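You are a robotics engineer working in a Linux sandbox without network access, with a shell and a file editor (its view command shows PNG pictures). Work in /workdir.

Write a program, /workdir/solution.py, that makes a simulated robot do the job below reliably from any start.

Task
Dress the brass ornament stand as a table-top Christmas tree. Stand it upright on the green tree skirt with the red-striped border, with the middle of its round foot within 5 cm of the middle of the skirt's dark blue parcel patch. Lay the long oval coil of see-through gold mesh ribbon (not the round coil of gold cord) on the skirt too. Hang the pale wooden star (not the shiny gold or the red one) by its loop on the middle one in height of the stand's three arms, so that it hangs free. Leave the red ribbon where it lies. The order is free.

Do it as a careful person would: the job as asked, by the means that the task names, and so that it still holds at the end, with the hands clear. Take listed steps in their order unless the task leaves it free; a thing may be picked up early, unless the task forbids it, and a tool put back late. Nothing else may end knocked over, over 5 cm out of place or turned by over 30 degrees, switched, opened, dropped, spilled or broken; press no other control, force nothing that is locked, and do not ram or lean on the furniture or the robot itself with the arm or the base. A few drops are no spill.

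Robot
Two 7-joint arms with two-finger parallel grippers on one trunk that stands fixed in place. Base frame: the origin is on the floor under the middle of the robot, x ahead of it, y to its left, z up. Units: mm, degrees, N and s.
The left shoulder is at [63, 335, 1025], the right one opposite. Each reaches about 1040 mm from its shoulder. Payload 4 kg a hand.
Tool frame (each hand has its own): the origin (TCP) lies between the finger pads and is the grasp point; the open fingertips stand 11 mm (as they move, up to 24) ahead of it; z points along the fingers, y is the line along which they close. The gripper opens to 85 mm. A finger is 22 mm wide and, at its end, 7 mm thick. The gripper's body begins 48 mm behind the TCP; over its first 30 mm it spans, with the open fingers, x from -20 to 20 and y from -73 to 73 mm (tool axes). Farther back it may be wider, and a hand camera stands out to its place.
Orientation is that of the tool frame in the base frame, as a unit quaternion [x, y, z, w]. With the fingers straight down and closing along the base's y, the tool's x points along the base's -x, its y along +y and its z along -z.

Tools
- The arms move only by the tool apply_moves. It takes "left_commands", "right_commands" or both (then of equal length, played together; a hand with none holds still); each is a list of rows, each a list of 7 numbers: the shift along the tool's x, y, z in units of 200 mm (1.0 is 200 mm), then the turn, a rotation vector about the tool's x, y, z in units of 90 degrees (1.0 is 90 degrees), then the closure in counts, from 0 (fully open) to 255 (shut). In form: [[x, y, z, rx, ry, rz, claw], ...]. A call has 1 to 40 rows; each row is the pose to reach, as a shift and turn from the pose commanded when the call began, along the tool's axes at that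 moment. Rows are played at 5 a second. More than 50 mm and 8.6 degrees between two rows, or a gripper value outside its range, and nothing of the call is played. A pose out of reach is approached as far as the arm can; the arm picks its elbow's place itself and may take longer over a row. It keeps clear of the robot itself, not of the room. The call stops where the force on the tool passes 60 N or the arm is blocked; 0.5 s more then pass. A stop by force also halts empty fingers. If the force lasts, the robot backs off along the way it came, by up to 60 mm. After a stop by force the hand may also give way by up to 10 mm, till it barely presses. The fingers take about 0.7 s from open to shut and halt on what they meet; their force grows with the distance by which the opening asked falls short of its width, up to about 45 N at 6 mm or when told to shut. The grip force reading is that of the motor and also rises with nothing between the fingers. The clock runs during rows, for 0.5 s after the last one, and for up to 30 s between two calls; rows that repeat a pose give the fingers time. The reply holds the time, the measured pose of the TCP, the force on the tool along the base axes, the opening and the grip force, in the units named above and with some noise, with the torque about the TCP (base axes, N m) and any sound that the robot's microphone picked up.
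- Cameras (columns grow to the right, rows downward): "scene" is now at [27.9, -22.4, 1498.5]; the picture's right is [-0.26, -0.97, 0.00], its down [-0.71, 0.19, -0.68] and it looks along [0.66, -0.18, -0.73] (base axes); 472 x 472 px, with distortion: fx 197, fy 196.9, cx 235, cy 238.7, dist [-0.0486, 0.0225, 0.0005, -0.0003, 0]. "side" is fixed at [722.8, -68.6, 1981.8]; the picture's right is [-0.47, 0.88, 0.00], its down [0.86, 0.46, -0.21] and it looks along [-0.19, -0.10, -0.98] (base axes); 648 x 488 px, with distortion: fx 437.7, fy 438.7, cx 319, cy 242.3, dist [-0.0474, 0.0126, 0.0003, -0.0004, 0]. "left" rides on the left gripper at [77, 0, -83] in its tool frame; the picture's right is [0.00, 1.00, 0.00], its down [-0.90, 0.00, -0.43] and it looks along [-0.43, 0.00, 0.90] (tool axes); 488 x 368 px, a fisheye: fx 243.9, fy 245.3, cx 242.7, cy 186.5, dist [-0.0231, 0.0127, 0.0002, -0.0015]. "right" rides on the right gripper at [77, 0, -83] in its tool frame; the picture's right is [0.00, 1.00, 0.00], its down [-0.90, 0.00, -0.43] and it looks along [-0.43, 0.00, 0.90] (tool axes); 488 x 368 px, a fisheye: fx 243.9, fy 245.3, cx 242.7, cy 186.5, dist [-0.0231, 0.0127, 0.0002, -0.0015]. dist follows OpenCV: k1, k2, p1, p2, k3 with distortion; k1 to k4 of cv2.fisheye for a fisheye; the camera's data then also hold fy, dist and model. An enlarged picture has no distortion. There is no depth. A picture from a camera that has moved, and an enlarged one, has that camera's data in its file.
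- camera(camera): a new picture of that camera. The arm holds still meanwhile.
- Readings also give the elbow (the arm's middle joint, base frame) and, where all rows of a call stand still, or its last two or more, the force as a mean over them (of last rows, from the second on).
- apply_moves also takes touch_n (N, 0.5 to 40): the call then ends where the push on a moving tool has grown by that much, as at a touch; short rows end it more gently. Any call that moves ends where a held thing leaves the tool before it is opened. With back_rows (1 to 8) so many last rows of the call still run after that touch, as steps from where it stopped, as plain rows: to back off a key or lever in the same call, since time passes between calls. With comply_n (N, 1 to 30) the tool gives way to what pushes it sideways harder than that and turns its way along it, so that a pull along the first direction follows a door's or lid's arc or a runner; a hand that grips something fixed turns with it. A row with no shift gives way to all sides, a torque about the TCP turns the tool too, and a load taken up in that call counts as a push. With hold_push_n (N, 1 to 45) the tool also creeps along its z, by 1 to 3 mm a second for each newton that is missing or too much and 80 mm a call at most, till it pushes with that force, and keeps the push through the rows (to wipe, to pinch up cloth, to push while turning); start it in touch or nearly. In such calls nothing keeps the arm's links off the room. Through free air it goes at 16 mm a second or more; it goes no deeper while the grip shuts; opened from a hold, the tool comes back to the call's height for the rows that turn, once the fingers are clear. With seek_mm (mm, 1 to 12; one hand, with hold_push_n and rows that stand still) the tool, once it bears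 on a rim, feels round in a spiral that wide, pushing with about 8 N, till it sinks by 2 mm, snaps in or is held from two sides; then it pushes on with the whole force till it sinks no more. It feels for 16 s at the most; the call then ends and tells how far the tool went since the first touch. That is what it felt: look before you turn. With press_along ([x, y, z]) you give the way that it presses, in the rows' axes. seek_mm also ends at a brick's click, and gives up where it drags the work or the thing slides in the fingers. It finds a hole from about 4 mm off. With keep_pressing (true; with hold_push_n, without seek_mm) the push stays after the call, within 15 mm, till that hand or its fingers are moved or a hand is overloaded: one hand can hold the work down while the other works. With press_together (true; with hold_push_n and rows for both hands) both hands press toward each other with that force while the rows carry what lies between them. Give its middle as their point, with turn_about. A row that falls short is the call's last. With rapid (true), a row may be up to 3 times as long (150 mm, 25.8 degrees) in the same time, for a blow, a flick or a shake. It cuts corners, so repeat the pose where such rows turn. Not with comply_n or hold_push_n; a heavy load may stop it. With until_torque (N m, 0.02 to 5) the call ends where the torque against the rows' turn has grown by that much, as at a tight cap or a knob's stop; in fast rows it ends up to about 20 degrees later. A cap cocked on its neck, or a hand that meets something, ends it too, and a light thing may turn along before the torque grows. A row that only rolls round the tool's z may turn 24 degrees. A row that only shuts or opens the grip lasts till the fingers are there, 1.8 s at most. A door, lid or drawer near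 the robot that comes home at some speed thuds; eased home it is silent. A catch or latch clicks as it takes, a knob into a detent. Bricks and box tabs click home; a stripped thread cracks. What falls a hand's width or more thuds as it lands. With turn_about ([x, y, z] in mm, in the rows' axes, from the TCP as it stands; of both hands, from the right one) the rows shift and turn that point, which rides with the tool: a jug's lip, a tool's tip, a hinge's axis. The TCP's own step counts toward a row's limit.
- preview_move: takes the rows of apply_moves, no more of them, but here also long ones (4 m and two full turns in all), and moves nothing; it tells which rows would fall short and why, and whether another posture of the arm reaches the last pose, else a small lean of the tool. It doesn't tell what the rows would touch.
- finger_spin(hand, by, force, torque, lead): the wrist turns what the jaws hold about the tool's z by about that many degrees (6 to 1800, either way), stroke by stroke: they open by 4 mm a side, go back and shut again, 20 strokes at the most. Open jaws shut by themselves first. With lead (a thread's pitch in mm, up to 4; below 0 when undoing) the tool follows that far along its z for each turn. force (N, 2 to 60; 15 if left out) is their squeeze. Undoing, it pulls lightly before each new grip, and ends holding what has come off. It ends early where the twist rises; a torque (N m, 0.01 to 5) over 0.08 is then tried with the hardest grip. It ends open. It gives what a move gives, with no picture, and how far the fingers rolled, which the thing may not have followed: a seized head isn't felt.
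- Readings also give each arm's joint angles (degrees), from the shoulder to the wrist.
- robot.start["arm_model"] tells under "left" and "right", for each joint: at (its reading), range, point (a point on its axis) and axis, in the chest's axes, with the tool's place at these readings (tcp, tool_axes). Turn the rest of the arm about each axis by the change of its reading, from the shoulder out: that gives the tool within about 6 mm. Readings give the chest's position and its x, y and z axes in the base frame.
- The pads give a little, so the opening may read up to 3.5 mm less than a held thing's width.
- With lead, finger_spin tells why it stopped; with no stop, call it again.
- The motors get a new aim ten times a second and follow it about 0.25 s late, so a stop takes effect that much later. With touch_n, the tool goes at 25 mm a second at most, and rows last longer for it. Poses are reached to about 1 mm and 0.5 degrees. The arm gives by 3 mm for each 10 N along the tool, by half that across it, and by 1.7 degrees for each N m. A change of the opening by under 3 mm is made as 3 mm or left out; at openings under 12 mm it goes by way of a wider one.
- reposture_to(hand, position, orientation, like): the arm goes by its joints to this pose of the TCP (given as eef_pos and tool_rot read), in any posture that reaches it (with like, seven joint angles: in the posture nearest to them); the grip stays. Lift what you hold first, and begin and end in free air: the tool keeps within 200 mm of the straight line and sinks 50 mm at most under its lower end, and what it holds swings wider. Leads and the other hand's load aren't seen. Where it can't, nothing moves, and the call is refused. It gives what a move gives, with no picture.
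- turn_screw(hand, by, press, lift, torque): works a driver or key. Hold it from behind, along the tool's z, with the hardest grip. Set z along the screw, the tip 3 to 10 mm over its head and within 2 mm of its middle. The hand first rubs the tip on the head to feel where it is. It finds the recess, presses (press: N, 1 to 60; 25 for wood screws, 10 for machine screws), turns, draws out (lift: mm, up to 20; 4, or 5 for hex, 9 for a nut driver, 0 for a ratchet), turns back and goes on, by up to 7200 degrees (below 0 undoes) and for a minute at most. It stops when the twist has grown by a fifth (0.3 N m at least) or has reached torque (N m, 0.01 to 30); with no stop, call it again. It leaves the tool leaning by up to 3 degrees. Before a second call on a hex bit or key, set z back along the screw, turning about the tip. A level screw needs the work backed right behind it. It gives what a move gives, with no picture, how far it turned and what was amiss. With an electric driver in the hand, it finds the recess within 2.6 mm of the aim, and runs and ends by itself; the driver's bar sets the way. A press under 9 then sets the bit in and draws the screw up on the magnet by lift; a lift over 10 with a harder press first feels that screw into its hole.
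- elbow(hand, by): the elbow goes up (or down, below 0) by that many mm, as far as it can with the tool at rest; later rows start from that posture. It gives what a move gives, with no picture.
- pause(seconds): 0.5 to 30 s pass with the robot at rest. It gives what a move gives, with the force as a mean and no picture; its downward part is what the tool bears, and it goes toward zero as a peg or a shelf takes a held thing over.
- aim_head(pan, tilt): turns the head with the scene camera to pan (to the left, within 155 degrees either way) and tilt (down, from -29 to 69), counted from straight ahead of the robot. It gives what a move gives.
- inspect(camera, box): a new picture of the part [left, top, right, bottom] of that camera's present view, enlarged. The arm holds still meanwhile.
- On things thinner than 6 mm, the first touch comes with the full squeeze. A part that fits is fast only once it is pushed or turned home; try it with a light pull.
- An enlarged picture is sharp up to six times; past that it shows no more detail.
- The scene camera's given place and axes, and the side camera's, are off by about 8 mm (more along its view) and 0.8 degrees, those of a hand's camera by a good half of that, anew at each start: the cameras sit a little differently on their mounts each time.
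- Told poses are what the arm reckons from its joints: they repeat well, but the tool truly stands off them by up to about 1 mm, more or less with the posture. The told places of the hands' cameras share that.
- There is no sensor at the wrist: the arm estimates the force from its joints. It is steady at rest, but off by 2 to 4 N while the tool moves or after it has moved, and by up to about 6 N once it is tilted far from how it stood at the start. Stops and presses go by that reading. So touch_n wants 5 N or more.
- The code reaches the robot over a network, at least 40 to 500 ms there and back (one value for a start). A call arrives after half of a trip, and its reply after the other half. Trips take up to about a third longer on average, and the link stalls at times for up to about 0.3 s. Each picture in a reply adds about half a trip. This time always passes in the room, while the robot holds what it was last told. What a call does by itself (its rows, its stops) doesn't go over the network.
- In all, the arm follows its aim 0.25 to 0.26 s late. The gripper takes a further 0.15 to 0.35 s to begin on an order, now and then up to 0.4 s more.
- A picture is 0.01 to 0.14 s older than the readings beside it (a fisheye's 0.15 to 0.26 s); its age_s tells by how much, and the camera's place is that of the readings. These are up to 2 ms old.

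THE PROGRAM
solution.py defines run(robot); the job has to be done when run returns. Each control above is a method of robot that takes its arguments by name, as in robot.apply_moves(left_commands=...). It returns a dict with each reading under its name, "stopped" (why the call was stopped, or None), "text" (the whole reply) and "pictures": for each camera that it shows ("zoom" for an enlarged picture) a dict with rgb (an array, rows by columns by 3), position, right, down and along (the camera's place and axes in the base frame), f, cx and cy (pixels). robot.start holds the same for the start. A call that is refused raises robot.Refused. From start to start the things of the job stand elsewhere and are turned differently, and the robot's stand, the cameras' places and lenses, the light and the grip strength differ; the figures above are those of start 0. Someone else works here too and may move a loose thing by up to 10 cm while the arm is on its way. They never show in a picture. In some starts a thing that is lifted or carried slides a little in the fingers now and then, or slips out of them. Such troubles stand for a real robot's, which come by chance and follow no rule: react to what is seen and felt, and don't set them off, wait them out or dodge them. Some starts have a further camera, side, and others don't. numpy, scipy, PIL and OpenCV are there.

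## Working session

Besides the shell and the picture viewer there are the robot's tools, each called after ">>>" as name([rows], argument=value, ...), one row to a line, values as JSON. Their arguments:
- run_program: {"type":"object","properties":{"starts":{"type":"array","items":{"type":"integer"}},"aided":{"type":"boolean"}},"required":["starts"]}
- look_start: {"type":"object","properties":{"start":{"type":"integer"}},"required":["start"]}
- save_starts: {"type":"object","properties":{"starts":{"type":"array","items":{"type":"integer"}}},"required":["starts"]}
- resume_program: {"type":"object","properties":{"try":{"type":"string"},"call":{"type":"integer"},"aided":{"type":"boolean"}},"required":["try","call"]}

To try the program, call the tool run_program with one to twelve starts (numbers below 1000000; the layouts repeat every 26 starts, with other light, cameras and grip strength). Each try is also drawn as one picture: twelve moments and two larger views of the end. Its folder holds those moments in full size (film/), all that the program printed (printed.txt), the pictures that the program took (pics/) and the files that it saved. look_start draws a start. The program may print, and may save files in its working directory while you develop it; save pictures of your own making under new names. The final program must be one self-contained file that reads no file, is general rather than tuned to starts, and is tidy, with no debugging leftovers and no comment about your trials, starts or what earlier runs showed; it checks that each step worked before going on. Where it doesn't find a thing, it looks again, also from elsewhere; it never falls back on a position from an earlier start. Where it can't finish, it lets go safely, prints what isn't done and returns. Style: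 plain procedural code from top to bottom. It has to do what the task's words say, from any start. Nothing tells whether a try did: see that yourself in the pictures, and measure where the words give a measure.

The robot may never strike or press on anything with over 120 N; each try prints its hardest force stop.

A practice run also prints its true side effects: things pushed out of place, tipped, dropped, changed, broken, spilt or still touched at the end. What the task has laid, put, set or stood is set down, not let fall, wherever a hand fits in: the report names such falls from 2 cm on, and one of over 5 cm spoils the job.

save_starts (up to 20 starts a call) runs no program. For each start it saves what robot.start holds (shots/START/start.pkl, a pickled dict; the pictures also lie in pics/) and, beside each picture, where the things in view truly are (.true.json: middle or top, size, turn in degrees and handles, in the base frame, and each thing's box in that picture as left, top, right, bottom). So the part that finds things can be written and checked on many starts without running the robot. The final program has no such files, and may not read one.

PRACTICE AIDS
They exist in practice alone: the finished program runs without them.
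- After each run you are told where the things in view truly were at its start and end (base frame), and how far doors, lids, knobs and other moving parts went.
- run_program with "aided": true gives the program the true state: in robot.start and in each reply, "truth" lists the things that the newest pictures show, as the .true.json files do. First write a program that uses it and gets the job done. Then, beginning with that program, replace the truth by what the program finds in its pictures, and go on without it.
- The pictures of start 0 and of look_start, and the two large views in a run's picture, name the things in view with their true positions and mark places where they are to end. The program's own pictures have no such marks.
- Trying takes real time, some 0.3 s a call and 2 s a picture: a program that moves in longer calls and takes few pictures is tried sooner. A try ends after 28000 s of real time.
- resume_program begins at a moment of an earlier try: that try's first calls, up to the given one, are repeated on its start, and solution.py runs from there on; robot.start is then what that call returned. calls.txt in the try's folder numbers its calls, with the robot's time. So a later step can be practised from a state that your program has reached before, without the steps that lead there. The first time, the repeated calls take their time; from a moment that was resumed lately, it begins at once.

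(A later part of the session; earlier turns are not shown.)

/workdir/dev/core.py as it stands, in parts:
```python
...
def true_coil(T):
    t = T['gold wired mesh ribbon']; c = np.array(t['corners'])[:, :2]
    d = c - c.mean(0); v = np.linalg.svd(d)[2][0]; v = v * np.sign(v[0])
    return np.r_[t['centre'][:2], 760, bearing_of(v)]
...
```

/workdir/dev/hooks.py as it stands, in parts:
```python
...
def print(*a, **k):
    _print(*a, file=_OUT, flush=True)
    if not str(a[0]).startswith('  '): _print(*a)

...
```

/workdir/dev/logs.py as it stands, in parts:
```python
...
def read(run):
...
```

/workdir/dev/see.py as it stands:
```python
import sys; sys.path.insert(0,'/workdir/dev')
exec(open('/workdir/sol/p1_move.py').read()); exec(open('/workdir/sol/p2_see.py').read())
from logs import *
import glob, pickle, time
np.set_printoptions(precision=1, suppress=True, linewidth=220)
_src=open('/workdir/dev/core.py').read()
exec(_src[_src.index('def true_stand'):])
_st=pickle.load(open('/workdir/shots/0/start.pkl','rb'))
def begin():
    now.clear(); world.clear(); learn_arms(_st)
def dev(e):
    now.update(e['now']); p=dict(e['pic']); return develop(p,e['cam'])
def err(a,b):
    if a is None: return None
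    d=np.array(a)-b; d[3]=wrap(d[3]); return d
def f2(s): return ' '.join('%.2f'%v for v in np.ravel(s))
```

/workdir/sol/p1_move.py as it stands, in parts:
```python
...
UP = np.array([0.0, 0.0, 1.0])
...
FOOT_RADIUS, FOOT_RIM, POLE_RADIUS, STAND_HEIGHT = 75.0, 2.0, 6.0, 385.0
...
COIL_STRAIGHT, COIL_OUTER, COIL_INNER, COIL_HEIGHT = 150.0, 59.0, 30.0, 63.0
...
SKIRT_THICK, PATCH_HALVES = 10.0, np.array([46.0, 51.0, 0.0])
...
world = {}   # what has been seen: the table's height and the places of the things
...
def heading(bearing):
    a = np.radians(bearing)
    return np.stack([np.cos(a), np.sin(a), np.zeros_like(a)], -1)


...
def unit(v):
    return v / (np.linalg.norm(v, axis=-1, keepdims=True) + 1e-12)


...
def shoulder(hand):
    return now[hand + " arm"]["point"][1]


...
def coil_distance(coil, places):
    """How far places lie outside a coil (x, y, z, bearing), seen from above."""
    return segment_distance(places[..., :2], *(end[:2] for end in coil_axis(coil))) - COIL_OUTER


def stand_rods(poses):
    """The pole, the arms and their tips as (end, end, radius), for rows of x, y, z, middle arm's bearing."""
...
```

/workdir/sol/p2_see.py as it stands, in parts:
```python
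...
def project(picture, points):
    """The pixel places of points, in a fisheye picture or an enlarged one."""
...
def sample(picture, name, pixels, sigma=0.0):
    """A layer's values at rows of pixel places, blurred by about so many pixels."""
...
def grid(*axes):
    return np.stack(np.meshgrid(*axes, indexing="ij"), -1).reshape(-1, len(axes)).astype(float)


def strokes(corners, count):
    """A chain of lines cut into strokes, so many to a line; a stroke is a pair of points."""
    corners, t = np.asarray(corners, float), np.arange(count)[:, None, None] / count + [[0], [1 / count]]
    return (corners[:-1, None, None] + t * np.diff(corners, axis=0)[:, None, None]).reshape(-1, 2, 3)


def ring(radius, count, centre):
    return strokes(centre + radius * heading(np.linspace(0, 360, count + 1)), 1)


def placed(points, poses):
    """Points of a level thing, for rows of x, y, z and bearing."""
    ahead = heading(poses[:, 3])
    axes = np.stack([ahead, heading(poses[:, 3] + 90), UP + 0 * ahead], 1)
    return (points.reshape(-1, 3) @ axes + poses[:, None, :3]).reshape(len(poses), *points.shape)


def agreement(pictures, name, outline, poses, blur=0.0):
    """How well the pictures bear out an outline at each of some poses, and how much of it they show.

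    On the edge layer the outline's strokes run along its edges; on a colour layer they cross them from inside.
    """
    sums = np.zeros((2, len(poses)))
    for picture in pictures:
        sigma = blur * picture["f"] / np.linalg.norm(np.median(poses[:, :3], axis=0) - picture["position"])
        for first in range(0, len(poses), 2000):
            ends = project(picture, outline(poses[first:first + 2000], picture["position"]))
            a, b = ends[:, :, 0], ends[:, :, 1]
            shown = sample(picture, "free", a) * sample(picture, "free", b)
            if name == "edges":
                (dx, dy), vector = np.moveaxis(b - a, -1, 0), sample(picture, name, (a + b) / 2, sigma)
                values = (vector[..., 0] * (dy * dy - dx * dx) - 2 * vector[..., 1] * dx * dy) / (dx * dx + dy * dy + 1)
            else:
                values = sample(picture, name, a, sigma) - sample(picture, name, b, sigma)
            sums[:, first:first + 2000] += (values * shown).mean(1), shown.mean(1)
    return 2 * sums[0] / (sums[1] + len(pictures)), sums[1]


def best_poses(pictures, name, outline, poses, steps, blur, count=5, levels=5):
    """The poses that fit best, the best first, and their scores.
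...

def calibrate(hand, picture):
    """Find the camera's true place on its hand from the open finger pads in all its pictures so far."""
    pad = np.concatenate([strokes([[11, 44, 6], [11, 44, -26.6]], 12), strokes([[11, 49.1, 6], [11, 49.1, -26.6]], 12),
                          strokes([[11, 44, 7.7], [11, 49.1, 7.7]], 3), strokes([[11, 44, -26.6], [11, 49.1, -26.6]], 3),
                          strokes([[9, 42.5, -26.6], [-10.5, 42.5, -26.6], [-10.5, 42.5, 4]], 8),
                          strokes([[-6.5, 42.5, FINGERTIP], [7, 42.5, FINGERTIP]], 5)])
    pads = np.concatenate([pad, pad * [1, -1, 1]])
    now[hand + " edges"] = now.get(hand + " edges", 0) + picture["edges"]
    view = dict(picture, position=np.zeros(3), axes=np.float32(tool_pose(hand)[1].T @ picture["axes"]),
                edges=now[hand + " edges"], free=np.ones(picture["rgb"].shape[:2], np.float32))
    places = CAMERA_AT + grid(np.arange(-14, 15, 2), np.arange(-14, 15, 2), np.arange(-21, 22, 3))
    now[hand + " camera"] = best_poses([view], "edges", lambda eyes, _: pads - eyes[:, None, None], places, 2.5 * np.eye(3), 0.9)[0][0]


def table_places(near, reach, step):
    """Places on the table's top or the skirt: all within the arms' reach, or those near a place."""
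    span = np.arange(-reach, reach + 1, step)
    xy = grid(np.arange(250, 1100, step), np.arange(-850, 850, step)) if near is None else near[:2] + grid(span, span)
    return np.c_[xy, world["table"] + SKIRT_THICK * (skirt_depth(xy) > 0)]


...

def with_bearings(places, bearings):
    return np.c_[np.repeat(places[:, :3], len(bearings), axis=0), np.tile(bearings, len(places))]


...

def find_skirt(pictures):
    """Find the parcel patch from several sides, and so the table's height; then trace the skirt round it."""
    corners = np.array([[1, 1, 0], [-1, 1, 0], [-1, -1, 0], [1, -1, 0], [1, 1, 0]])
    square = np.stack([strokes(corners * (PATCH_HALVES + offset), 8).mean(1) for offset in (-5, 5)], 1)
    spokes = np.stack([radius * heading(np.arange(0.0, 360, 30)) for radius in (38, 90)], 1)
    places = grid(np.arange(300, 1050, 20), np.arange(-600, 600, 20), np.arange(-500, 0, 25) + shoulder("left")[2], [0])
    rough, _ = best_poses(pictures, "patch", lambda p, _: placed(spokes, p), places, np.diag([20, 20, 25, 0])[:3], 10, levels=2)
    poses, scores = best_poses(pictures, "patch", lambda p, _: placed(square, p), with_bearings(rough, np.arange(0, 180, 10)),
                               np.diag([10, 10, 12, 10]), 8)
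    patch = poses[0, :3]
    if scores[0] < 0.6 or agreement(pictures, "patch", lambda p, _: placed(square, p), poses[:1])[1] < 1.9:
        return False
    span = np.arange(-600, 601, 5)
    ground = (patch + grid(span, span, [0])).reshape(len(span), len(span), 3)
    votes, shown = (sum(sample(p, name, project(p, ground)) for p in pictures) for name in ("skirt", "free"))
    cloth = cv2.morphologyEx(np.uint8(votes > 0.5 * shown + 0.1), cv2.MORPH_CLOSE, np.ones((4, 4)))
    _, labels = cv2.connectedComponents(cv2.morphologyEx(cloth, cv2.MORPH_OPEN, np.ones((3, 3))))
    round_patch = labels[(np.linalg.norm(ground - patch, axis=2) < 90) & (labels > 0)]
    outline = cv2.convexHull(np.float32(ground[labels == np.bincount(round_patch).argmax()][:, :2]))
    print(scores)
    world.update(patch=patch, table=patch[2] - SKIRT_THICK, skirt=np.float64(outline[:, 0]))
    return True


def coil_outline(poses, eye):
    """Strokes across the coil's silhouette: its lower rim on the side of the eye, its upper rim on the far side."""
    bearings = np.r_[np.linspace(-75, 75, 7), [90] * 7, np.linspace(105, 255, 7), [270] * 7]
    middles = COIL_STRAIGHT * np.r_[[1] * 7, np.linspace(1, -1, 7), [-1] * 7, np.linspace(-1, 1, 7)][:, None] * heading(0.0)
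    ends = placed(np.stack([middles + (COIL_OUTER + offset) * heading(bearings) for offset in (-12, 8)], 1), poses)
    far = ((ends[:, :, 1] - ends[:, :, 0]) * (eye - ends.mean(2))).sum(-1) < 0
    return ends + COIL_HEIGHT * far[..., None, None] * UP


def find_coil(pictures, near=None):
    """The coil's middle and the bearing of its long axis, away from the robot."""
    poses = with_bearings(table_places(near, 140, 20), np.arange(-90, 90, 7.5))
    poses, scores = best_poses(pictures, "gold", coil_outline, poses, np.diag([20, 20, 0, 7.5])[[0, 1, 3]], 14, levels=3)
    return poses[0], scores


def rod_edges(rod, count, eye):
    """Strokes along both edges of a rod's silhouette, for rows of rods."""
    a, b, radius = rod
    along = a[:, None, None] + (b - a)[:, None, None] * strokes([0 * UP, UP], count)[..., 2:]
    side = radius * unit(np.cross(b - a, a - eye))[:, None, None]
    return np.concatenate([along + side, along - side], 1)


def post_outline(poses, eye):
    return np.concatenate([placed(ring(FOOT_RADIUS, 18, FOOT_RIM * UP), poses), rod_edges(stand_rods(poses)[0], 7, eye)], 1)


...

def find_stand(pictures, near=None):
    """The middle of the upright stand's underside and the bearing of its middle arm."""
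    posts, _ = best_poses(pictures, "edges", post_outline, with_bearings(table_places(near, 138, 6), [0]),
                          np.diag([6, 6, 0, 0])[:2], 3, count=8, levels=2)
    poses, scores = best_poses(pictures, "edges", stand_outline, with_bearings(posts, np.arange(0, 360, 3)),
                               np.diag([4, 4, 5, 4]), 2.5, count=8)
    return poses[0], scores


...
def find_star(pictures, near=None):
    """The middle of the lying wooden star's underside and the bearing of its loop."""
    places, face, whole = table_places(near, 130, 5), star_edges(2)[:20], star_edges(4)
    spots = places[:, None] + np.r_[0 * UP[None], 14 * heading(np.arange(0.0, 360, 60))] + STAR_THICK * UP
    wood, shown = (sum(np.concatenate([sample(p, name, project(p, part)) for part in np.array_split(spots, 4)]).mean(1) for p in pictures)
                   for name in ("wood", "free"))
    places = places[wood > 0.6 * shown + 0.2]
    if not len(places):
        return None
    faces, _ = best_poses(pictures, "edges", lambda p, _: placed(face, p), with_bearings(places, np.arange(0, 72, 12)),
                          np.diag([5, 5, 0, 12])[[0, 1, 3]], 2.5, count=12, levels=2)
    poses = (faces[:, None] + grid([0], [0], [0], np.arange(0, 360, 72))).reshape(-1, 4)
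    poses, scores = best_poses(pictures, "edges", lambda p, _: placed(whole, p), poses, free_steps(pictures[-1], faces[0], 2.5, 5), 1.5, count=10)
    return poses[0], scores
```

```bash
cd /workdir; cat > dev/v3.py <<'EOF'
exec(open('/workdir/dev/see.py').read())
acc={}
for r in sorted(glob.glob('runs/01[12]_*')):
    L=read(r); begin()
    for i in (0,1,2,3,4,6):
        e=L[i]; p=dev(e); c=true_coil(e['truth']); c[3]=0
        bearings = np.r_[np.linspace(-75, 75, 7), [90] * 7, np.linspace(105, 255, 7), [270] * 7]
        middles = COIL_STRAIGHT * np.r_[[1] * 7, np.linspace(1, -1, 7), [-1] * 7, np.linspace(-1, 1, 7)][:, None] * heading(0.0)
        offs=np.arange(-45,25,4)
        ends = placed(np.stack([middles + (COIL_OUTER + o) * heading(bearings) for o in offs], 1), c[None])[0]
        far=(heading(bearings)*(p['position']-ends[:,10])).sum(-1)<0
        uv=project(p,ends+63*far[:,None,None]*UP)
        acc.setdefault(i,[]).append((sample(p,'gold',uv),sample(p,'free',uv)))
print(offs)
for i,v in acc.items():
    v=np.array(v).sum(0); print('view',i)
    for k,n in enumerate(('far end','left','near end','right')):
        print('  %8s'%n,' '.join('%3d'%x for x in 100*v[0,7*k+1:7*k+6].sum(0)/(v[1,7*k+1:7*k+6].sum(0)+1e-3)))
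EOF
OMP_NUM_THREADS=1 python3 dev/v3.py
```

```text
[-45 -41 -37 -33 -29 -25 -21 -17 -13  -9  -5  -1   3   7  11  15  19  23]
view 0
   far end  96  95  91  86  79  70  60  49  39  29  20  15  12  10   9   8   8   8
      left  99  99  99  99  98  97  94  91  86  78  68  58  47  38  30  24  19  16
  near end  98  98  97  96  94  88  80  70  57  42  28  18  12   8   7   7   8   9
     right  99  99  99  99  99  98  92  79  61  43  30  24  22  19  14   9   5   1
view 1
   far end  88  80  71  62  51  37  22  13   8   3   0   0   0   0   0   0   0   0
      left   5   6   7   8   9  11  11  11  11   8   2   0   0   0   0   0   0   0
  near end  22  22  18  15  17  19  14  10  13  15  10   1   0   0   0   0   0   0
     right  12  20  33  38  34  30  30  27  16   6   7   8   2   1   2   1   0   0
view 2
   far end  87  81  73  64  55  43  31  20  12   6   3   0   0   0   0   0   0   0
      left  43  58  75  88  95  97  95  90  74  50  26  10   2   0   0   0   0   0
  near end  36  38  38  36  37  41  42  38  36  31  17   4   0   0   0   0   0   0
     right  39  56  70  76  71  65  57  45  30  12   3   0   0   0   2   6   2   0
view 3
   far end  95  93  90  85  77  67  56  44  32  20  11   5   2   1   1   0   1   2
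      left  99  99  99  99  98  96  92  83  71  57  39  26  18  13  10   8   7   7
  near end  98  98  97  96  93  87  77  65  53  38  22   9   2   0   0   0   0   0
     right  99  99  99  99  99  99  96  87  67  41  18   4   6  10   9   7   3   0
view 4
   far end  89  73  62  62  57  38  24  19  18  12   4   0   0   0   0   0   0   0
      left   1  10  29  52  78  84  86  81  75  55  30  13   0   0   0   0   0   0
  near end  37  56  62  51  53  69  73  57  49  59  51  13   0   0   0   0   0   0
     right   3   2   2   8   9   1   2   0   2   1   0   0   0   0   3   2   0   0
view 6
   far end  95  81  67  76  81  50  36  30  41  17   5   0   0   0   0   0   0   0
      left   0   0   0   0   0   7   0   0   4   4  14  54   5   0   0   0   0   0
  near end   0   0   0   0   0   0   0   0   0   0   0   0   0   0   0   0   0   0
     right  71  69  74  78  93  98  98  99  99  99  77   0   0   0   0   0   0   0
```

```bash
cd /workdir; python3 - <<'EOF'
s=open('sol/p2_see.py').read()
s=s.replace("middles = COIL_STRAIGHT * np.r_","middles = (COIL_STRAIGHT - 8) * np.r_").replace("for offset in (-12, 8)], 1), poses)","for offset in (-22, 2)], 1), poses)")
a=s.index("def table_places"); b=s.index("def with_bearings")
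s=s[:a]+'''def depth_in(name, places):
    """How far places lie inside the outline of the table's top or of the skirt."""
    corners = world[name]
    inward = unit(np.roll(corners, -1, axis=0) - corners) @ [[0, 1], [-1, 0]]
    return (places[..., :2] @ inward.T - (corners * inward).sum(1)).min(-1)


def table_places(near, step):
    """Places on the table or the skirt: those round a last known place, or else all."""
    span = np.arange(0, 900 if near is None else 135, step)
    xy = (world["patch"] if near is None else near)[:2] + grid(*[np.r_[-span[:0:-1], span]] * 2)
    xy = xy[depth_in("top", xy) > 0]
    return np.c_[xy, world["table"] + SKIRT_THICK * (depth_in("skirt", xy) > 0)]


'''+s[b:]
a=s.index("def find_skirt"); b=s.index("def coil_outline")
s=s[:a]+'''def trace(pictures, names, middle):
    """The convex outline of the largest level area round a place that is coloured as in these layers."""
    span = np.arange(-900, 901, 5)
    ground = (middle + grid(span, span, [0])).reshape(len(span), len(span), 3)
    votes = sum(sample(p, name, project(p, ground)) for p in pictures for name in names)
    shown = sum(sample(p, "free", project(p, ground)) for p in pictures)
    area = cv2.morphologyEx(np.uint8(votes > 0.5 * shown + 0.1), cv2.MORPH_CLOSE, np.ones((3, 3)))
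    _, labels, sizes, _ = cv2.connectedComponentsWithStats(cv2.morphologyEx(area, cv2.MORPH_OPEN, np.ones((3, 3))))
    largest = labels == 1 + np.argmax(sizes[1:, cv2.CC_STAT_AREA])
    return np.float64(cv2.convexHull(np.float32(ground[largest][:, :2]))[:, 0])


def find_skirt(pictures):
    """Find the parcel patch from several sides, and so the table's height; then trace the skirt and the table."""
    corners = np.array([[1, 1, 0], [-1, 1, 0], [-1, -1, 0], [1, -1, 0], [1, 1, 0]])
    square = np.stack([strokes(corners * (PATCH_HALVES + offset), 8).mean(1) for offset in (-5, 5)], 1)
    spokes = np.stack([radius * heading(np.arange(0.0, 360, 30)) for radius in (38, 90)], 1)
    places = grid(np.arange(300, 1050, 20), np.arange(-600, 600, 20), np.arange(-500, 0, 25) + shoulder("left")[2], [0])
    rough, _ = best_poses(pictures, "patch", lambda p, _: placed(spokes, p), places, np.diag([20, 20, 25, 0])[:3], 10, levels=2)
    poses, scores = best_poses(pictures, "patch", lambda p, _: placed(square, p), with_bearings(rough, np.arange(0, 180, 10)),
                               np.diag([10, 10, 12, 10]), 8)
    if scores[0] < 0.65:
        return False
    patch, table = poses[0, :3], poses[0, :3] - SKIRT_THICK * UP
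    world.update(patch=patch, table=table[2], skirt=trace(pictures, ["skirt"], patch), top=trace(pictures, ["skirt", "wood"], table))
    return True


'''+s[b:]
s=s.replace("table_places(near, 140, 20)","table_places(near, 20)").replace("table_places(near, 138, 6)","table_places(near, 6)").replace("table_places(near, 130, 5)","table_places(near, 5)")
open('sol/p2_see.py','w').write(s)
EOF
cat > dev/v4.py <<'EOF'
exec(open('/workdir/dev/see.py').read())
what=sys.argv[1]; rng=np.random.default_rng(0)
f,tr,tag={'coil':(find_coil,true_coil,'lay_ribbon'),'stand':(find_stand,true_stand,'place_stand'),'star':(find_star,true_star,'pick_star')}[what]
for r in sys.argv[2:]:
    L=read(r); begin()
    P=[dev(e) for e in L[:4]]
    find_skirt(P); T=L[3]['truth']
    t0=time.time(); p,s=f(P); print(r,'table %.1f'%(world['table']-760),'top',world['top'].min(0),world['top'].max(0),'\n    survey',err(p,tr(T)),f2(s[:6]),'t %.1f'%(time.time()-t0))
    for i,e in enumerate(L):
        if e['zoom'] or 'glance' not in e['tag'] or not (tag in e['tag'] or what=='stand' and e['tag'][0]=='locate'): continue
        P=[dev(e)]
        if i+1<len(L) and L[i+1]['zoom'] and what!='coil': P.append(dev(L[i+1]))
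        t=tr(e['truth']); near=t+np.r_[rng.uniform(-70,70,2),0,0]
        t0=time.time(); p,s=f(P,near) or (None,[0]); print('   %3d'%i,e['tag'][-3][:6],len(P),err(p,t),f2(s[:6]),'t %.1f'%(time.time()-t0))
EOF
cat > dev/both.sh <<'EOF'
export OMP_NUM_THREADS=1
python3 "$@" runs/011_* runs/012_start2* runs/012_start3[23] > /tmp/a.txt 2>&1 & python3 "$@" runs/012_start3[4-9] runs/012_start4* > /tmp/b.txt 2>&1; wait; cat /tmp/a.txt /tmp/b.txt
EOF
bash dev/both.sh dev/v4.py coil
```

```text
runs/011_start0 table 2.1 top [ 365.  -745.9] [1470.  1054.1] 
    survey [-13.    0.6   2.1   0.2] 0.64 0.64 0.35 0.33 0.31 t 3.5
     4 locate 1 [-15.8   0.3   2.1   3. ] 0.63 0.63 0.56 0.32 0.30 t 0.0
     6 carry_ 1 [ -1.8  17.3   2.1 -10.2] 0.39 0.37 0.37 0.37 0.33 t 0.0
     9 locate 1 [-8.6 12.8 12.1 -0.7] 0.63 0.63 0.63 0.50 0.30 t 0.0
runs/011_start2 table 0.9 top [ 420.3 -827.8] [1425.3  957.2] 
    survey [-7.7  8.7  0.9  0.2] 0.62 0.62 0.58 0.30 0.29 t 3.2
     4 locate 1 [-10.1   7.1   0.9   1.1] 0.63 0.63 0.45 0.28 0.27 t 0.0
     6 carry_ 1 [131.1 128.4   0.9  80.8] 0.45 0.43 0.42 0.41 0.40 t 0.1
     9 locate 1 [-5.8 12.9 10.9  1.3] 0.54 0.50 0.42 0.26 0.26 t 0.0
runs/011_start4 table -0.1 top [ 416.9 -795. ] [1436.9 1005. ] 
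    survey [-6.1  4.  -0.1  0.2] 0.60 0.60 0.43 0.32 0.28 t 3.3
     4 locate 1 [-12.5   4.7  -0.1   2. ] 0.57 0.56 0.48 0.26 0.25 t 0.0
     6 carry_ 1 [-5.3 17.1 -0.1 -9.2] 0.35 0.34 0.34 0.34 0.33 t 0.1
     9 locate 1 [-6.7  8.3  9.9  2.1] 0.52 0.46 0.46 0.29 0.27 t 0.0
runs/011_start5 table 2.9 top [ 371.6 -750.9] [1356.6 1049.1] 
    survey [-3.9 -4.4  2.9  1.1] 0.66 0.66 0.66 0.57 0.27 t 3.0
     4 locate 1 [ 2.  -0.8  2.9  2. ] 0.53 0.53 0.50 0.31 0.28 t 0.0
     6 carry_ 1 [ -1.   22.4   2.9 -12. ] 0.40 0.38 0.37 0.37 0.33 t 0.0
     9 locate 1 [-6.1  8.1 12.9 -0.2] 0.60 0.42 0.42 0.37 0.35 t 0.0
runs/012_start27 table 8.6 top [ 369.1 -843.8] [1429.1  956.2] 
    survey [-11.4   0.2   8.6   0.2] 0.67 0.67 0.64 0.40 0.36 t 3.1
     4 locate 1 [-13.8   1.2   8.6   3.9] 0.60 0.60 0.53 0.31 0.26 t 0.0
     6 carry_ 1 [ -0.4  24.8   8.6 -10.1] 0.42 0.42 0.42 0.42 0.38 t 0.0
     9 locate 1 [-1.5  3.6 18.6  2.9] 0.59 0.59 0.57 0.53 0.52 t 0.0
runs/012_start29 table 1.0 top [ 317.8 -731.9] [1247.8 1053.1] 
    survey [-0.2 -0.4  1.  -0.8] 0.62 0.62 0.61 0.57 0.31 t 2.7
     4 locate 1 [-16.1   1.9   1.    0.2] 0.56 0.55 0.54 0.31 0.24 t 0.0
     6 carry_ 1 [ -1.1  21.    1.  -12. ] 0.39 0.37 0.36 0.35 0.35 t 0.0
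     9 locate 1 [ 3.5  0.9 11.  -3.9] 0.57 0.57 0.38 0.37 0.33 t 0.0
runs/012_start32 table -1.6 top [ 419.1 -747.8] [1419.1 1052.2] 
    survey [-1.4  1.2 -1.6  1.1] 0.66 0.66 0.58 0.28 0.27 t 2.8
     4 locate 1 [-7.   7.  -1.6  1.1] 0.54 0.54 0.48 0.30 0.30 t 0.0
     6 carry_ 1 [  0.8  15.1  -1.6 -10.2] 0.39 0.39 0.37 0.36 0.36 t 0.0
     9 locate 1 [ 5.   7.6  8.4 -0.9] 0.53 0.53 0.47 0.35 0.28 t 0.0
runs/012_start33 table -3.1 top [ 367.5 -747.5] [1392.5 1052.5] 
    survey [-3.  -1.  -3.1  0.2] 0.60 0.60 0.59 0.40 0.31 t 2.9
     4 locate 1 [-11.8   7.3  -3.1   2. ] 0.54 0.54 0.49 0.32 0.27 t 0.0
     6 carry_ 1 [ -2.7  24.6  -3.1 -17.7] 0.35 0.35 0.33 0.31 0.29 t 0.0
     9 locate 1 [-8.2  4.7  6.9 -0.5] 0.55 0.55 0.55 0.51 0.27 t 0.0
runs/012_start34 table -1.6 top [ 370.3 -742.5] [1360.3 1057.5] 
    survey [-2.7  6.5 -1.6  0.2] 0.63 0.63 0.63 0.63 0.38 t 3.3
     4 locate 1 [-13.3   2.8  -1.6   0.2] 0.54 0.54 0.45 0.29 0.27 t 0.0
     6 carry_ 1 [  3.2 -17.7  -1.6   6.7] 0.37 0.36 0.34 0.33 0.32 t 0.0
     9 locate 1 [-6.1 10.3  8.4  1.3] 0.61 0.61 0.59 0.57 0.56 t 0.0
runs/012_start35 table 7.1 top [ 321.2 -836.9] [1256.2  953.1] 
    survey [-1.8 -0.4  7.1  0.2] 0.64 0.64 0.59 0.40 0.37 t 3.1
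     4 locate 1 [-20.1   4.6   7.1   0.2] 0.51 0.51 0.31 0.30 0.28 t 0.0
     6 carry_ 1 [118.6 128.4   7.1  85.5] 0.40 0.40 0.35 0.35 0.34 t 0.1
     9 locate 1 [ 1.7  7.9 17.1 -0.5] 0.43 0.35 0.29 0.28 0.28 t 0.0
runs/012_start36 table -3.8 top [ 365.6 -796.9] [1410.6 1003.1] 
    survey [-4.9  2.1 -3.8  0.2] 0.66 0.66 0.65 0.59 0.31 t 3.2
     4 locate 1 [-12.5   4.7  -3.8   2. ] 0.57 0.55 0.55 0.48 0.26 t 0.0
     6 carry_ 1 [  4.7 -22.9  -3.8   8.6] 0.39 0.39 0.37 0.36 0.29 t 0.1
     9 locate 1 [-6.7  5.8  6.2  2.2] 0.56 0.56 0.55 0.45 0.34 t 0.0
runs/012_start37 table -2.8 top [ 415.9 -847.8] [1450.9  952.2] 
    survey [-4.6  1.2 -2.8  0.2] 0.63 0.63 0.63 0.37 0.30 t 3.0
     4 locate 1 [-10.5   6.7  -2.8   2.1] 0.61 0.60 0.51 0.31 0.30 t 0.0
     6 carry_ 1 [  4.  -20.1  -2.8   6.7] 0.35 0.35 0.35 0.34 0.27 t 0.0
     9 locate 1 [-1.1  8.1  7.2  1.3] 0.57 0.57 0.57 0.57 0.28 t 0.0
runs/012_start39 table -4.1 top [ 418.8 -790.6] [1448.8 1009.4] 
    survey [-1.8  8.4 -4.1  0.2] 0.66 0.66 0.60 0.32 0.31 t 3.0
     4 locate 1 [-13.8   8.7  -4.1   2. ] 0.61 0.61 0.61 0.46 0.30 t 0.0
     6 carry_ 1 [137.1 132.3  -4.1  82.7] 0.43 0.41 0.41 0.38 0.37 t 0.1
     9 locate 1 [ 6.  13.6  5.9 -0.4] 0.56 0.54 0.54 0.35 0.28 t 0.0
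runs/012_start42 table -7.5 top [ 315.3 -775.6] [1275.3 1009.4] 
    survey [-7.7  8.4 -7.5  0.2] 0.61 0.61 0.61 0.61 0.39 t 2.8
     4 locate 1 [-16.1   9.4  -7.5   0.2] 0.55 0.53 0.49 0.45 0.29 t 0.0
     6 carry_ 1 [  6.4 -21.5  -7.5   7.7] 0.36 0.36 0.34 0.34 0.33 t 0.0
     9 locate 1 [-9.  15.9  2.5 -0.7] 0.59 0.59 0.40 0.38 0.38 t 0.0
runs/012_start43 table 3.2 top [ 417.2 -669.1] [1407.2 1055.9] 
    survey [-13.3   4.9   3.2   0.2] 0.59 0.59 0.54 0.37 0.25 t 2.7
     4 locate 1 [-17.   -0.5   3.2   3. ] 0.54 0.54 0.47 0.35 0.31 t 0.0
     6 carry_ 1 [138.3 127.6   3.2  78.9] 0.45 0.36 0.36 0.33 0.32 t 0.0
     9 locate 1 [-30.  -92.4  13.2 -46.6] 0.46 0.45 0.45 0.40 0.28 t 0.0
runs/012_start47 table 3.0 top [ 366.2 -842.2] [1421.2  957.8] 
    survey [-6.8  4.3  3.   1.1] 0.64 0.64 0.37 0.35 0.33 t 3.1
     4 locate 1 [-16.8   4.8   3.    1.1] 0.62 0.62 0.55 0.30 0.30 t 0.0
     6 carry_ 1 [ 17.3  72.1   3.  -33.6] 0.40 0.39 0.39 0.39 0.36 t 0.1
     9 locate 1 [-8.2  7.2 13.   1.3] 0.59 0.59 0.59 0.54 0.31 t 0.0
```

```bash
cd /workdir; python3 - <<'EOF'
s=open('sol/p2_see.py').read()
a=s.index("def agreement"); b=s.index("def calibrate")
s=s[:a]+'''def edge_evidence(picture, ends, blur):
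    """How well edges run along strokes."""
    a, b = np.moveaxis(project(picture, ends), 2, 0)
    (dx, dy), vector = np.moveaxis(b - a, -1, 0), sample(picture, "edges", (a + b) / 2, blur)
    return (vector[..., 0] * (dy * dy - dx * dx) - 2 * vector[..., 1] * dx * dy) / (dx * dx + dy * dy + 1), (a + b) / 2


def patch_evidence(picture, ends, blur):
    """How far strokes lead from dark blue to green."""
    a, b = np.moveaxis(project(picture, ends), 2, 0)
    return sample(picture, "patch", a, blur) - sample(picture, "patch", b, blur), b


def scores_of(pictures, evidence, poses, blur=0.0):
    """The mean evidence for a thing at each of some poses; what the pictures do not show counts against it by half."""
    total, shown = np.zeros((2, len(poses)))
    for picture in pictures:
        sigma = blur * picture["f"] / np.linalg.norm(np.median(poses[:, :3], axis=0) - picture["position"])
        for part in (slice(first, first + 1000) for first in range(0, len(poses), 1000)):
            values, pixels = evidence(picture, poses[part], sigma)
            free = sample(picture, "free", pixels)
            total[part] += (values * free).mean(1)
            shown[part] += free.mean(1)
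    return 2 * total / (shown + len(pictures))


def best_poses(pictures, evidence, poses, steps, blur, count=5, levels=5):
    """The poses that fit best, the best first, and their scores.

    The best few of the given poses climb, along the step vectors, in ever finer steps and sharper pictures.
    """
    steps, scores, best = np.array(steps, float), scores_of(pictures, evidence, poses, blur), []
    for _ in range(min(count, len(poses))):
        best.append(poses[np.argmax(scores)])
        scores[(np.abs(poses - best[-1]) <= 1.5 * np.abs(steps).max(0))[:, np.any(steps, axis=0)].all(1)] -= 9
    best, moves = np.array(best), grid(*[(0, -1, 1)] * len(steps)) @ steps
    for scale in np.repeat(0.5 ** np.arange(1, levels + 1), 2):
        trials = best[:, None] + scale * moves
        scores = scores_of(pictures, evidence, trials.reshape(-1, poses.shape[1]), blur * scale).reshape(len(best), -1)
        best, scores = trials[np.arange(len(best)), scores.argmax(1)], scores.max(1)
    return best[np.argsort(-scores)], -np.sort(-scores)


def outline_of(ends, evidence=edge_evidence):
    """The evidence for a level thing with these strokes."""
    return lambda picture, poses, blur: evidence(picture, placed(ends, poses), blur)


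'''+s[b:]
s=s.replace('''best_poses([view], "edges", lambda eyes, _: pads - eyes[:, None, None], places, 2.5 * np.eye(3), 0.9)[0][0]''','''-best_poses([view], outline_of(pads), with_bearings(-places, [0]), 2.5 * np.eye(4)[:3], 0.9)[0][0, :3]''')
s=s.replace('''"patch", lambda p, _: placed(spokes, p),''','outline_of(spokes, patch_evidence),').replace('''"patch", lambda p, _: placed(square, p),''','outline_of(square, patch_evidence),')
a=s.index("def coil_outline"); b=s.index("def rod_edges")
s=s[:a]+'''def coil_evidence(picture, poses, blur):
    """How well the gold tint agrees with the share of the coil's turns that each line of sight passes through."""
    spots = grid(np.arange(-220, 221, 20), np.arange(-80, 81, 16), [COIL_HEIGHT / 2])
    spots = placed(spots[coil_distance(np.zeros(4), spots) < 25], poses)
    sight = spots - picture["position"]
    depths = []
    for level in (-0.5, 0, 0.5):
        offsets = spots + sight * (level * COIL_HEIGHT / sight[..., 2:]) - poses[:, None, :3]
        along, across = (np.abs(np.einsum("pkc,pc->pk", offsets, heading(poses[:, 3] + turn))) for turn in (0, 90))
        radius = np.hypot(np.maximum(along - COIL_STRAIGHT + 40, 0) * COIL_OUTER / (COIL_OUTER + 40), across)
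        depths.append(np.clip((COIL_OUTER - radius) / (COIL_OUTER - COIL_INNER + 15), 0, 1))
    expected, pixels = np.minimum(GAIN * np.abs(np.diff(depths, axis=0)).sum(0), 1), project(picture, spots)
    seen = sample(picture, "gold", pixels, blur)
    return seen * (expected + np.minimum(expected, 0.3) * 2 - PEN) - SQ * expected ** 2, pixels

GAIN, PEN, SQ = 1.6, 0.3, 0.4

def find_coil(pictures, near=None):
    """The coil's middle and the bearing of its long axis, away from the robot."""
    poses = with_bearings(table_places(near, 30), np.arange(-90, 90, 12))
    poses, scores = best_poses(pictures, coil_evidence, poses, np.diag([30, 30, 0, 12])[[0, 1, 3]], 18, levels=4)
    return poses[0], scores


'''+s[b:]
a=s.index("def post_outline"); b=s.index("def find_stand")
s=s[:a]+'''def post_evidence(picture, poses, blur):
    foot, pole = placed(ring(FOOT_RADIUS, 18, FOOT_RIM * UP), poses), rod_edges(stand_rods(poses)[0], 7, picture["position"])
    return edge_evidence(picture, np.concatenate([foot, pole], 1), blur)


def stand_evidence(picture, poses, blur):
    rods = [rod_edges(rod, count, picture["position"]) for rod, count in zip(stand_rods(poses), (20, 7, 1, 7, 1, 7, 1))]
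    return edge_evidence(picture, np.concatenate([placed(ring(FOOT_RADIUS, 36, FOOT_RIM * UP), poses), *rods], 1), blur)


'''+s[b:]
s=s.replace('"edges", post_outline','post_evidence').replace('"edges", stand_outline','stand_evidence').replace('"edges", lambda p, _: placed(face, p)','outline_of(face)').replace('"edges", lambda p, _: placed(whole, p)','outline_of(whole)')
open('sol/p2_see.py','w').write(s)
EOF
bash dev/both.sh dev/v4.py coil | grep -v "^runs"
```

```text
    survey [-9.9  1.8  2.1 -0.8] 0.46 0.46 0.46 0.46 0.45 t 4.1
     4 locate 1 [-18.3   3.4   2.1  -0. ] 0.18 0.18 0.14 0.12 0.11 t 0.1
     6 carry_ 1 [ 8.9 -5.8  2.1  1.5] 0.14 0.14 0.14 0.13 0.12 t 0.1
     9 locate 1 [-6.8 12.8 12.1 -0.3] 0.13 0.13 0.13 0.13 0.12 t 0.1
    survey [-4.6  4.9  0.9 -0. ] 0.41 0.41 0.41 0.40 0.25 t 3.7
     4 locate 1 [-9.4 11.5  0.9  2.2] 0.17 0.15 0.14 0.14 0.14 t 0.1
     6 carry_ 1 [131.7 135.9   0.9 -97.5] 0.18 0.18 0.18 0.15 0.14 t 0.1
     9 locate 1 [-6.4 20.4 10.9  2.4] 0.11 0.11 0.10 0.10 0.03 t 0.1
    survey [-3.   2.8 -0.1 -0.8] 0.43 0.43 0.43 0.42 0.40 t 3.7
     4 locate 1 [-13.7   6.   -0.1   0.7] 0.16 0.16 0.16 0.13 0.10 t 0.1
     6 carry_ 1 [129.7 119.6  -0.1 -95.3] 0.17 0.17 0.13 0.12 0.12 t 0.1
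     9 locate 1 [ 7.7  0.2  9.9 -1.5] 0.11 0.11 0.10 0.09 0.01 t 0.1
    survey [-1.4 -5.1  2.9 -0.8] 0.44 0.44 0.44 0.44 0.42 t 3.8
     4 locate 1 [-194.9  144.8    2.9   77.2] 0.18 0.18 0.14 0.14 0.12 t 0.1
     6 carry_ 1 [ 7.1 -9.5  2.9  2.2] 0.15 0.15 0.15 0.13 0.12 t 0.1
     9 locate 1 [ 7.  -1.9 12.9 -2.1] 0.12 0.10 0.09 0.09 0.07 t 0.1
    survey [-6.4  2.1  8.6  0.7] 0.40 0.40 0.40 0.39 0.25 t 3.9
     4 locate 1 [-15.7   6.2   8.6  -0. ] 0.16 0.14 0.14 0.13 0.13 t 0.1
     6 carry_ 1 [127.7 117.9   8.6  84. ] 0.19 0.19 0.19 0.18 0.15 t 0.1
     9 locate 1 [ 9.1  6.1 18.6 -0.2] 0.17 0.17 0.17 0.16 0.09 t 0.1
    survey [ 1.7  0.9  1.  -1.5] 0.43 0.43 0.43 0.41 0.39 t 3.6
     4 locate 1 [-13.    3.2   1.   -0.8] 0.13 0.13 0.13 0.13 0.13 t 0.1
     6 carry_ 1 [ 7.  -8.4  1.   1.5] 0.15 0.15 0.14 0.12 0.11 t 0.1
     9 locate 1 [-4.  14.7 11.  -0.7] 0.16 0.16 0.09 0.08 0.07 t 0.1
    survey [ 2.9  1.8 -1.6 -0. ] 0.45 0.45 0.45 0.45 0.44 t 3.6
     4 locate 1 [-122.   215.8   -1.6   -1.5] 0.25 0.25 0.23 0.15 0.15 t 0.1
     6 carry_ 1 [126.4 126.3  -1.6  80.2] 0.16 0.16 0.13 0.12 0.12 t 0.1
     9 locate 1 [10.  -2.4  8.4 -1.6] 0.11 0.11 0.10 0.05 0.04 t 0.1
    survey [-2.4  2.1 -3.1 -0.8] 0.45 0.45 0.45 0.45 0.43 t 3.7
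     4 locate 1 [-163.   132.9   -3.1 -107.3] 0.17 0.16 0.14 0.13 0.13 t 0.1
     6 carry_ 1 [ 127.3  131.5   -3.1 -100.5] 0.16 0.16 0.14 0.14 0.13 t 0.1
     9 locate 1 [-2.6 11.6  6.9 -0.2] 0.14 0.14 0.13 0.09 0.08 t 0.1
    survey [ 4.2  9.  -1.6 -0.8] 0.45 0.45 0.45 0.45 0.43 t 3.7
     4 locate 1 [-147.7  138.4   -1.6  -99.8] 0.15 0.15 0.15 0.14 0.12 t 0.1
     6 carry_ 1 [ 8.9 -9.6 -1.6  2.2] 0.13 0.13 0.13 0.11 0.11 t 0.1
     9 locate 1 [-1.1 16.5  8.4 -0.2] 0.17 0.17 0.14 0.07 0.07 t 0.1
    survey [ 0.1 -1.   7.1 -0.8] 0.41 0.41 0.41 0.40 0.37 t 3.5
     4 locate 1 [-108.8  165.3    7.1  -57. ] 0.15 0.15 0.11 0.11 0.11 t 0.1
     6 carry_ 1 [122.4 122.8   7.1  80.2] 0.16 0.16 0.15 0.13 0.13 t 0.1
     9 locate 1 [ -88.9 -236.5    7.1  -52.3] 0.11 0.11 0.10 0.09 0.04 t 0.1
    survey [-0.5  0.9 -3.8 -0. ] 0.43 0.43 0.43 0.41 0.39 t 3.8
     4 locate 1 [-15.6   6.   -3.8  -0. ] 0.16 0.16 0.16 0.12 0.09 t 0.1
     6 carry_ 1 [129.7 119.6  -3.8  78.7] 0.16 0.16 0.15 0.14 0.13 t 0.1
     9 locate 1 [-3.5 15.2  6.2  0.1] 0.17 0.17 0.17 0.16 0.11 t 0.1
    survey [ 1.1  1.8 -2.8 -0.8] 0.41 0.41 0.41 0.40 0.26 t 3.9
     4 locate 1 [-204.3  152.3   -2.8 -101.3] 0.21 0.21 0.16 0.14 0.14 t 0.1
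     6 carry_ 1 [  3.3 -13.2  -2.8   4.5] 0.14 0.14 0.13 0.13 0.12 t 0.1
     9 locate 1 [12.6  1.9  7.2 -2.1] 0.10 0.10 0.10 0.04 0.04 t 0.1
    survey [ 0.8  9.  -4.1 -0. ] 0.42 0.42 0.42 0.42 0.41 t 3.9
     4 locate 1 [-17.6  10.   -4.1  -0. ] 0.17 0.15 0.15 0.14 0.13 t 0.1
     6 carry_ 1 [139.  138.6  -4.1 -96. ] 0.19 0.19 0.19 0.18 0.14 t 0.1
     9 locate 1 [11.   4.2  5.9 -0.4] 0.14 0.14 0.11 0.08 0.06 t 0.1
    survey [-8.3  7.1 -7.5  0.7] 0.43 0.43 0.43 0.42 0.40 t 3.8
     4 locate 1 [-144.2  113.8   -7.5  -99.8] 0.14 0.13 0.13 0.13 0.12 t 0.1
     6 carry_ 1 [  1.4 -10.2  -7.5   2.2] 0.14 0.14 0.13 0.13 0.10 t 0.1
     9 locate 1 [-4.  14.7  2.5 -1. ] 0.14 0.14 0.07 0.07 0.07 t 0.1
    survey [-7.7  5.6  3.2 -0.8] 0.45 0.45 0.45 0.45 0.44 t 3.6
     4 locate 1 [-122.   230.8    3.2   -0. ] 0.26 0.26 0.26 0.23 0.14 t 0.1
     6 carry_ 1 [ 126.4  118.8    3.2 -101.3] 0.16 0.16 0.12 0.12 0.10 t 0.1
     9 locate 1 [  49.4 -165.6   13.2   90.8] 0.15 0.15 0.09 0.09 0.09 t 0.1
    survey [-7.4  5.6  3.  -0. ] 0.41 0.41 0.41 0.40 0.36 t 3.8
     4 locate 1 [-14.9   7.3   3.   -0. ] 0.17 0.16 0.15 0.13 0.12 t 0.1
     6 carry_ 1 [134.8 135.3   3.   82.5] 0.18 0.18 0.15 0.13 0.13 t 0.1
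     9 locate 1 [-4.4 13.5 13.   0.5] 0.15 0.15 0.14 0.08 0.08 t 0.1
```

```bash
cd /workdir; python3 - <<'EOF'
s=open('sol/p2_see.py').read()
a=s.index("def coil_evidence"); b=s.index("def rod_edges")
s=s[:a]+'''def coil_evidence(picture, poses, blur):
    """How the gold tint falls across the coil's silhouette: its lower rim toward the camera, its upper rim away from it."""
    bearings = np.r_[np.linspace(-75, 75, 7), [90] * 7, np.linspace(105, 255, 7), [270] * 7]
    middles = (COIL_STRAIGHT - 8) * np.r_[[1] * 7, np.linspace(1, -1, 7), [-1] * 7, np.linspace(-1, 1, 7)][:, None] * heading(0.0)
    inner, outer = (placed(middles + (COIL_OUTER + offset) * heading(bearings), poses) for offset in (-22, 2))
    rise = COIL_HEIGHT * UP * (((outer - inner) * (picture["position"] - inner)).sum(-1, keepdims=True) < 0)
    inner, outer = project(picture, inner + rise), project(picture, outer + rise)
    return sample(picture, "gold", inner, blur) - sample(picture, "gold", outer, blur), inner


def find_coil(pictures, near=None):
    """The coil's middle and the bearing of its long axis, away from the robot."""
    poses = with_bearings(table_places(near, 20), np.arange(-90, 90, 7.5))
    poses, scores = best_poses(pictures, coil_evidence, poses, np.diag([20, 20, 0, 7.5])[[0, 1, 3]], 14, levels=3)
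    return poses[0], scores


'''+s[b:]
open('sol/p2_see.py','w').write(s)
EOF
cat > dev/v5.py <<'EOF'
exec(open('/workdir/dev/see.py').read())
rng=np.random.default_rng(0)
for r in sys.argv[1:]:
    L=read(r); begin()
    P=[dev(e) for e in L[:4]]
    find_skirt(P)
    line=''
    for i in (2,3,6,11,18):
        e=L[i]; P=[dev(e)]; t=true_coil(e['truth']); near=t+np.r_[rng.uniform(-70,70,2),0,0]
        if i==6:
            sc=[scores_of(P,coil_evidence,(t+d)[None],5)[0] for d in ([0,0,0,0],[0,8,0,0],[0,-8,0,0],[-12,0,0,0],[0,30,0,0],[0,-30,0,0],[60,0,0,0],[-60,0,0,0])]
            line+=' | '+f2(sc); continue
        p,s=find_coil(P,near); line+=' | %s %s'%(err(p,t)[[0,1,3]].round().astype(int),f2(s[[0,-1]]))
    print(r[-7:],line)
EOF
bash dev/both.sh dev/v5.py
```

```text
_start0  | [-13   0  -1] 0.81 0.44 | [-12   2   0] 0.87 0.53 | 0.27 0.23 0.24 0.24 0.01 0.07 0.07 0.02 | [-10  10   0] 0.87 0.49 | [-16  11   3] 0.49 0.38
_start2  | [-21   8   0] 0.60 0.34 | [3 7 1] 0.93 0.55 | 0.29 0.28 0.29 0.27 0.07 0.09 0.09 0.04 | [ 3 16  0] 0.86 0.72 | [2 7 2] 0.52 0.36
_start4  | [-9  5  0] 0.72 0.47 | [ 1  3 -1] 0.82 0.45 | 0.25 0.22 0.26 0.22 0.02 0.07 0.08 0.04 | [-5 15 -1] 0.77 0.77 | [-12   9   0] 0.59 0.35
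_start5  | [-4 -8 -1] 0.77 0.42 | [-4 -6  1] 0.89 0.37 | 0.25 0.19 0.28 0.21 0.02 0.09 0.09 0.03 | [1 2 0] 0.79 0.53 | [-7  3  1] 0.53 0.38
start27  | [-15   5   1] 0.56 0.33 | [-12   0   0] 0.94 0.54 | 0.27 0.25 0.30 0.23 0.05 0.09 0.08 0.01 | [-1  2  1] 0.88 0.60 | [-6  9 -1] 0.51 0.41
start29  | [ 0  1 -1] 0.82 0.53 | [ 3 -4 -1] 0.85 0.72 | 0.25 0.18 0.28 0.20 0.01 0.09 0.08 0.04 | [-9 16  0] 0.74 0.52 | [-10  12  -1] 0.45 0.34
start32  | [-3  0  0] 0.79 0.43 | [0 1 1] 0.86 0.38 | 0.22 0.20 0.24 0.19 -0.00 0.08 0.07 0.01 | [-2 17 -1] 0.87 0.69 | [6 5 0] 0.51 0.30
start33  | [-4  0  0] 0.75 0.50 | [-3 -1 -1] 0.80 0.34 | 0.22 0.18 0.25 0.20 0.01 0.06 0.08 0.03 | [-6  9 -1] 0.78 0.68 | [-15  19   5] 0.59 0.36
start34  | [-1  8  0] 0.78 0.53 | [1 5 0] 0.87 0.78 | 0.22 0.19 0.23 0.19 -0.01 0.07 0.10 0.03 | [-8 17 -1] 0.81 0.56 | [  6  71 -33] 0.48 0.39
start35  | [-6  0  0] 0.57 0.25 | [3 2 0] 0.92 0.62 | 0.23 0.17 0.25 0.20 0.02 0.06 0.08 0.04 | [ 1  3 -1] 0.66 0.57 | [-11  19   7] 0.52 0.42
start36  | [-9  5  2] 0.73 0.48 | [-1  1  1] 0.92 0.51 | 0.25 0.22 0.27 0.22 0.02 0.08 0.07 0.03 | [-3 15  0] 0.85 0.85 | [116  29   0] 0.37 0.27
start37  | [-14   9   0] 0.61 0.34 | [ 1 -1  0] 0.92 0.61 | 0.24 0.19 0.27 0.23 0.03 0.08 0.08 0.03 | [-4 10 -2] 0.89 0.82 | [-4 13  2] 0.53 0.38
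start39  | [-5 13  2] 0.74 0.47 | [3 7 1] 0.92 0.56 | 0.31 0.27 0.27 0.27 0.03 0.09 0.07 0.04 | [-3 20 -1] 0.71 0.64 | [-6 12  1] 0.40 0.35
start42  | [-7 11  1] 0.73 0.44 | [-10   6   0] 0.88 0.77 | 0.22 0.23 0.24 0.21 0.02 0.07 0.06 0.02 | [-9 14 -1] 0.83 0.52 | [ 5  7 -1] 0.51 0.36
start43  | [-8  0 -1] 0.76 0.50 | [-15   1  -1] 0.80 0.37 | 0.20 0.20 0.21 0.19 0.01 0.06 0.05 0.02 | [-12   9  -1] 0.76 0.41 | [ 41  77 -25] 0.38 0.32
start47  | [-17  10   1] 0.54 0.36 | [-8  6  0] 0.89 0.51 | 0.24 0.23 0.27 0.21 0.03 0.08 0.06 0.00 | [-16  14   0] 0.77 0.54 | [-7 14  0] 0.46 0.29
```

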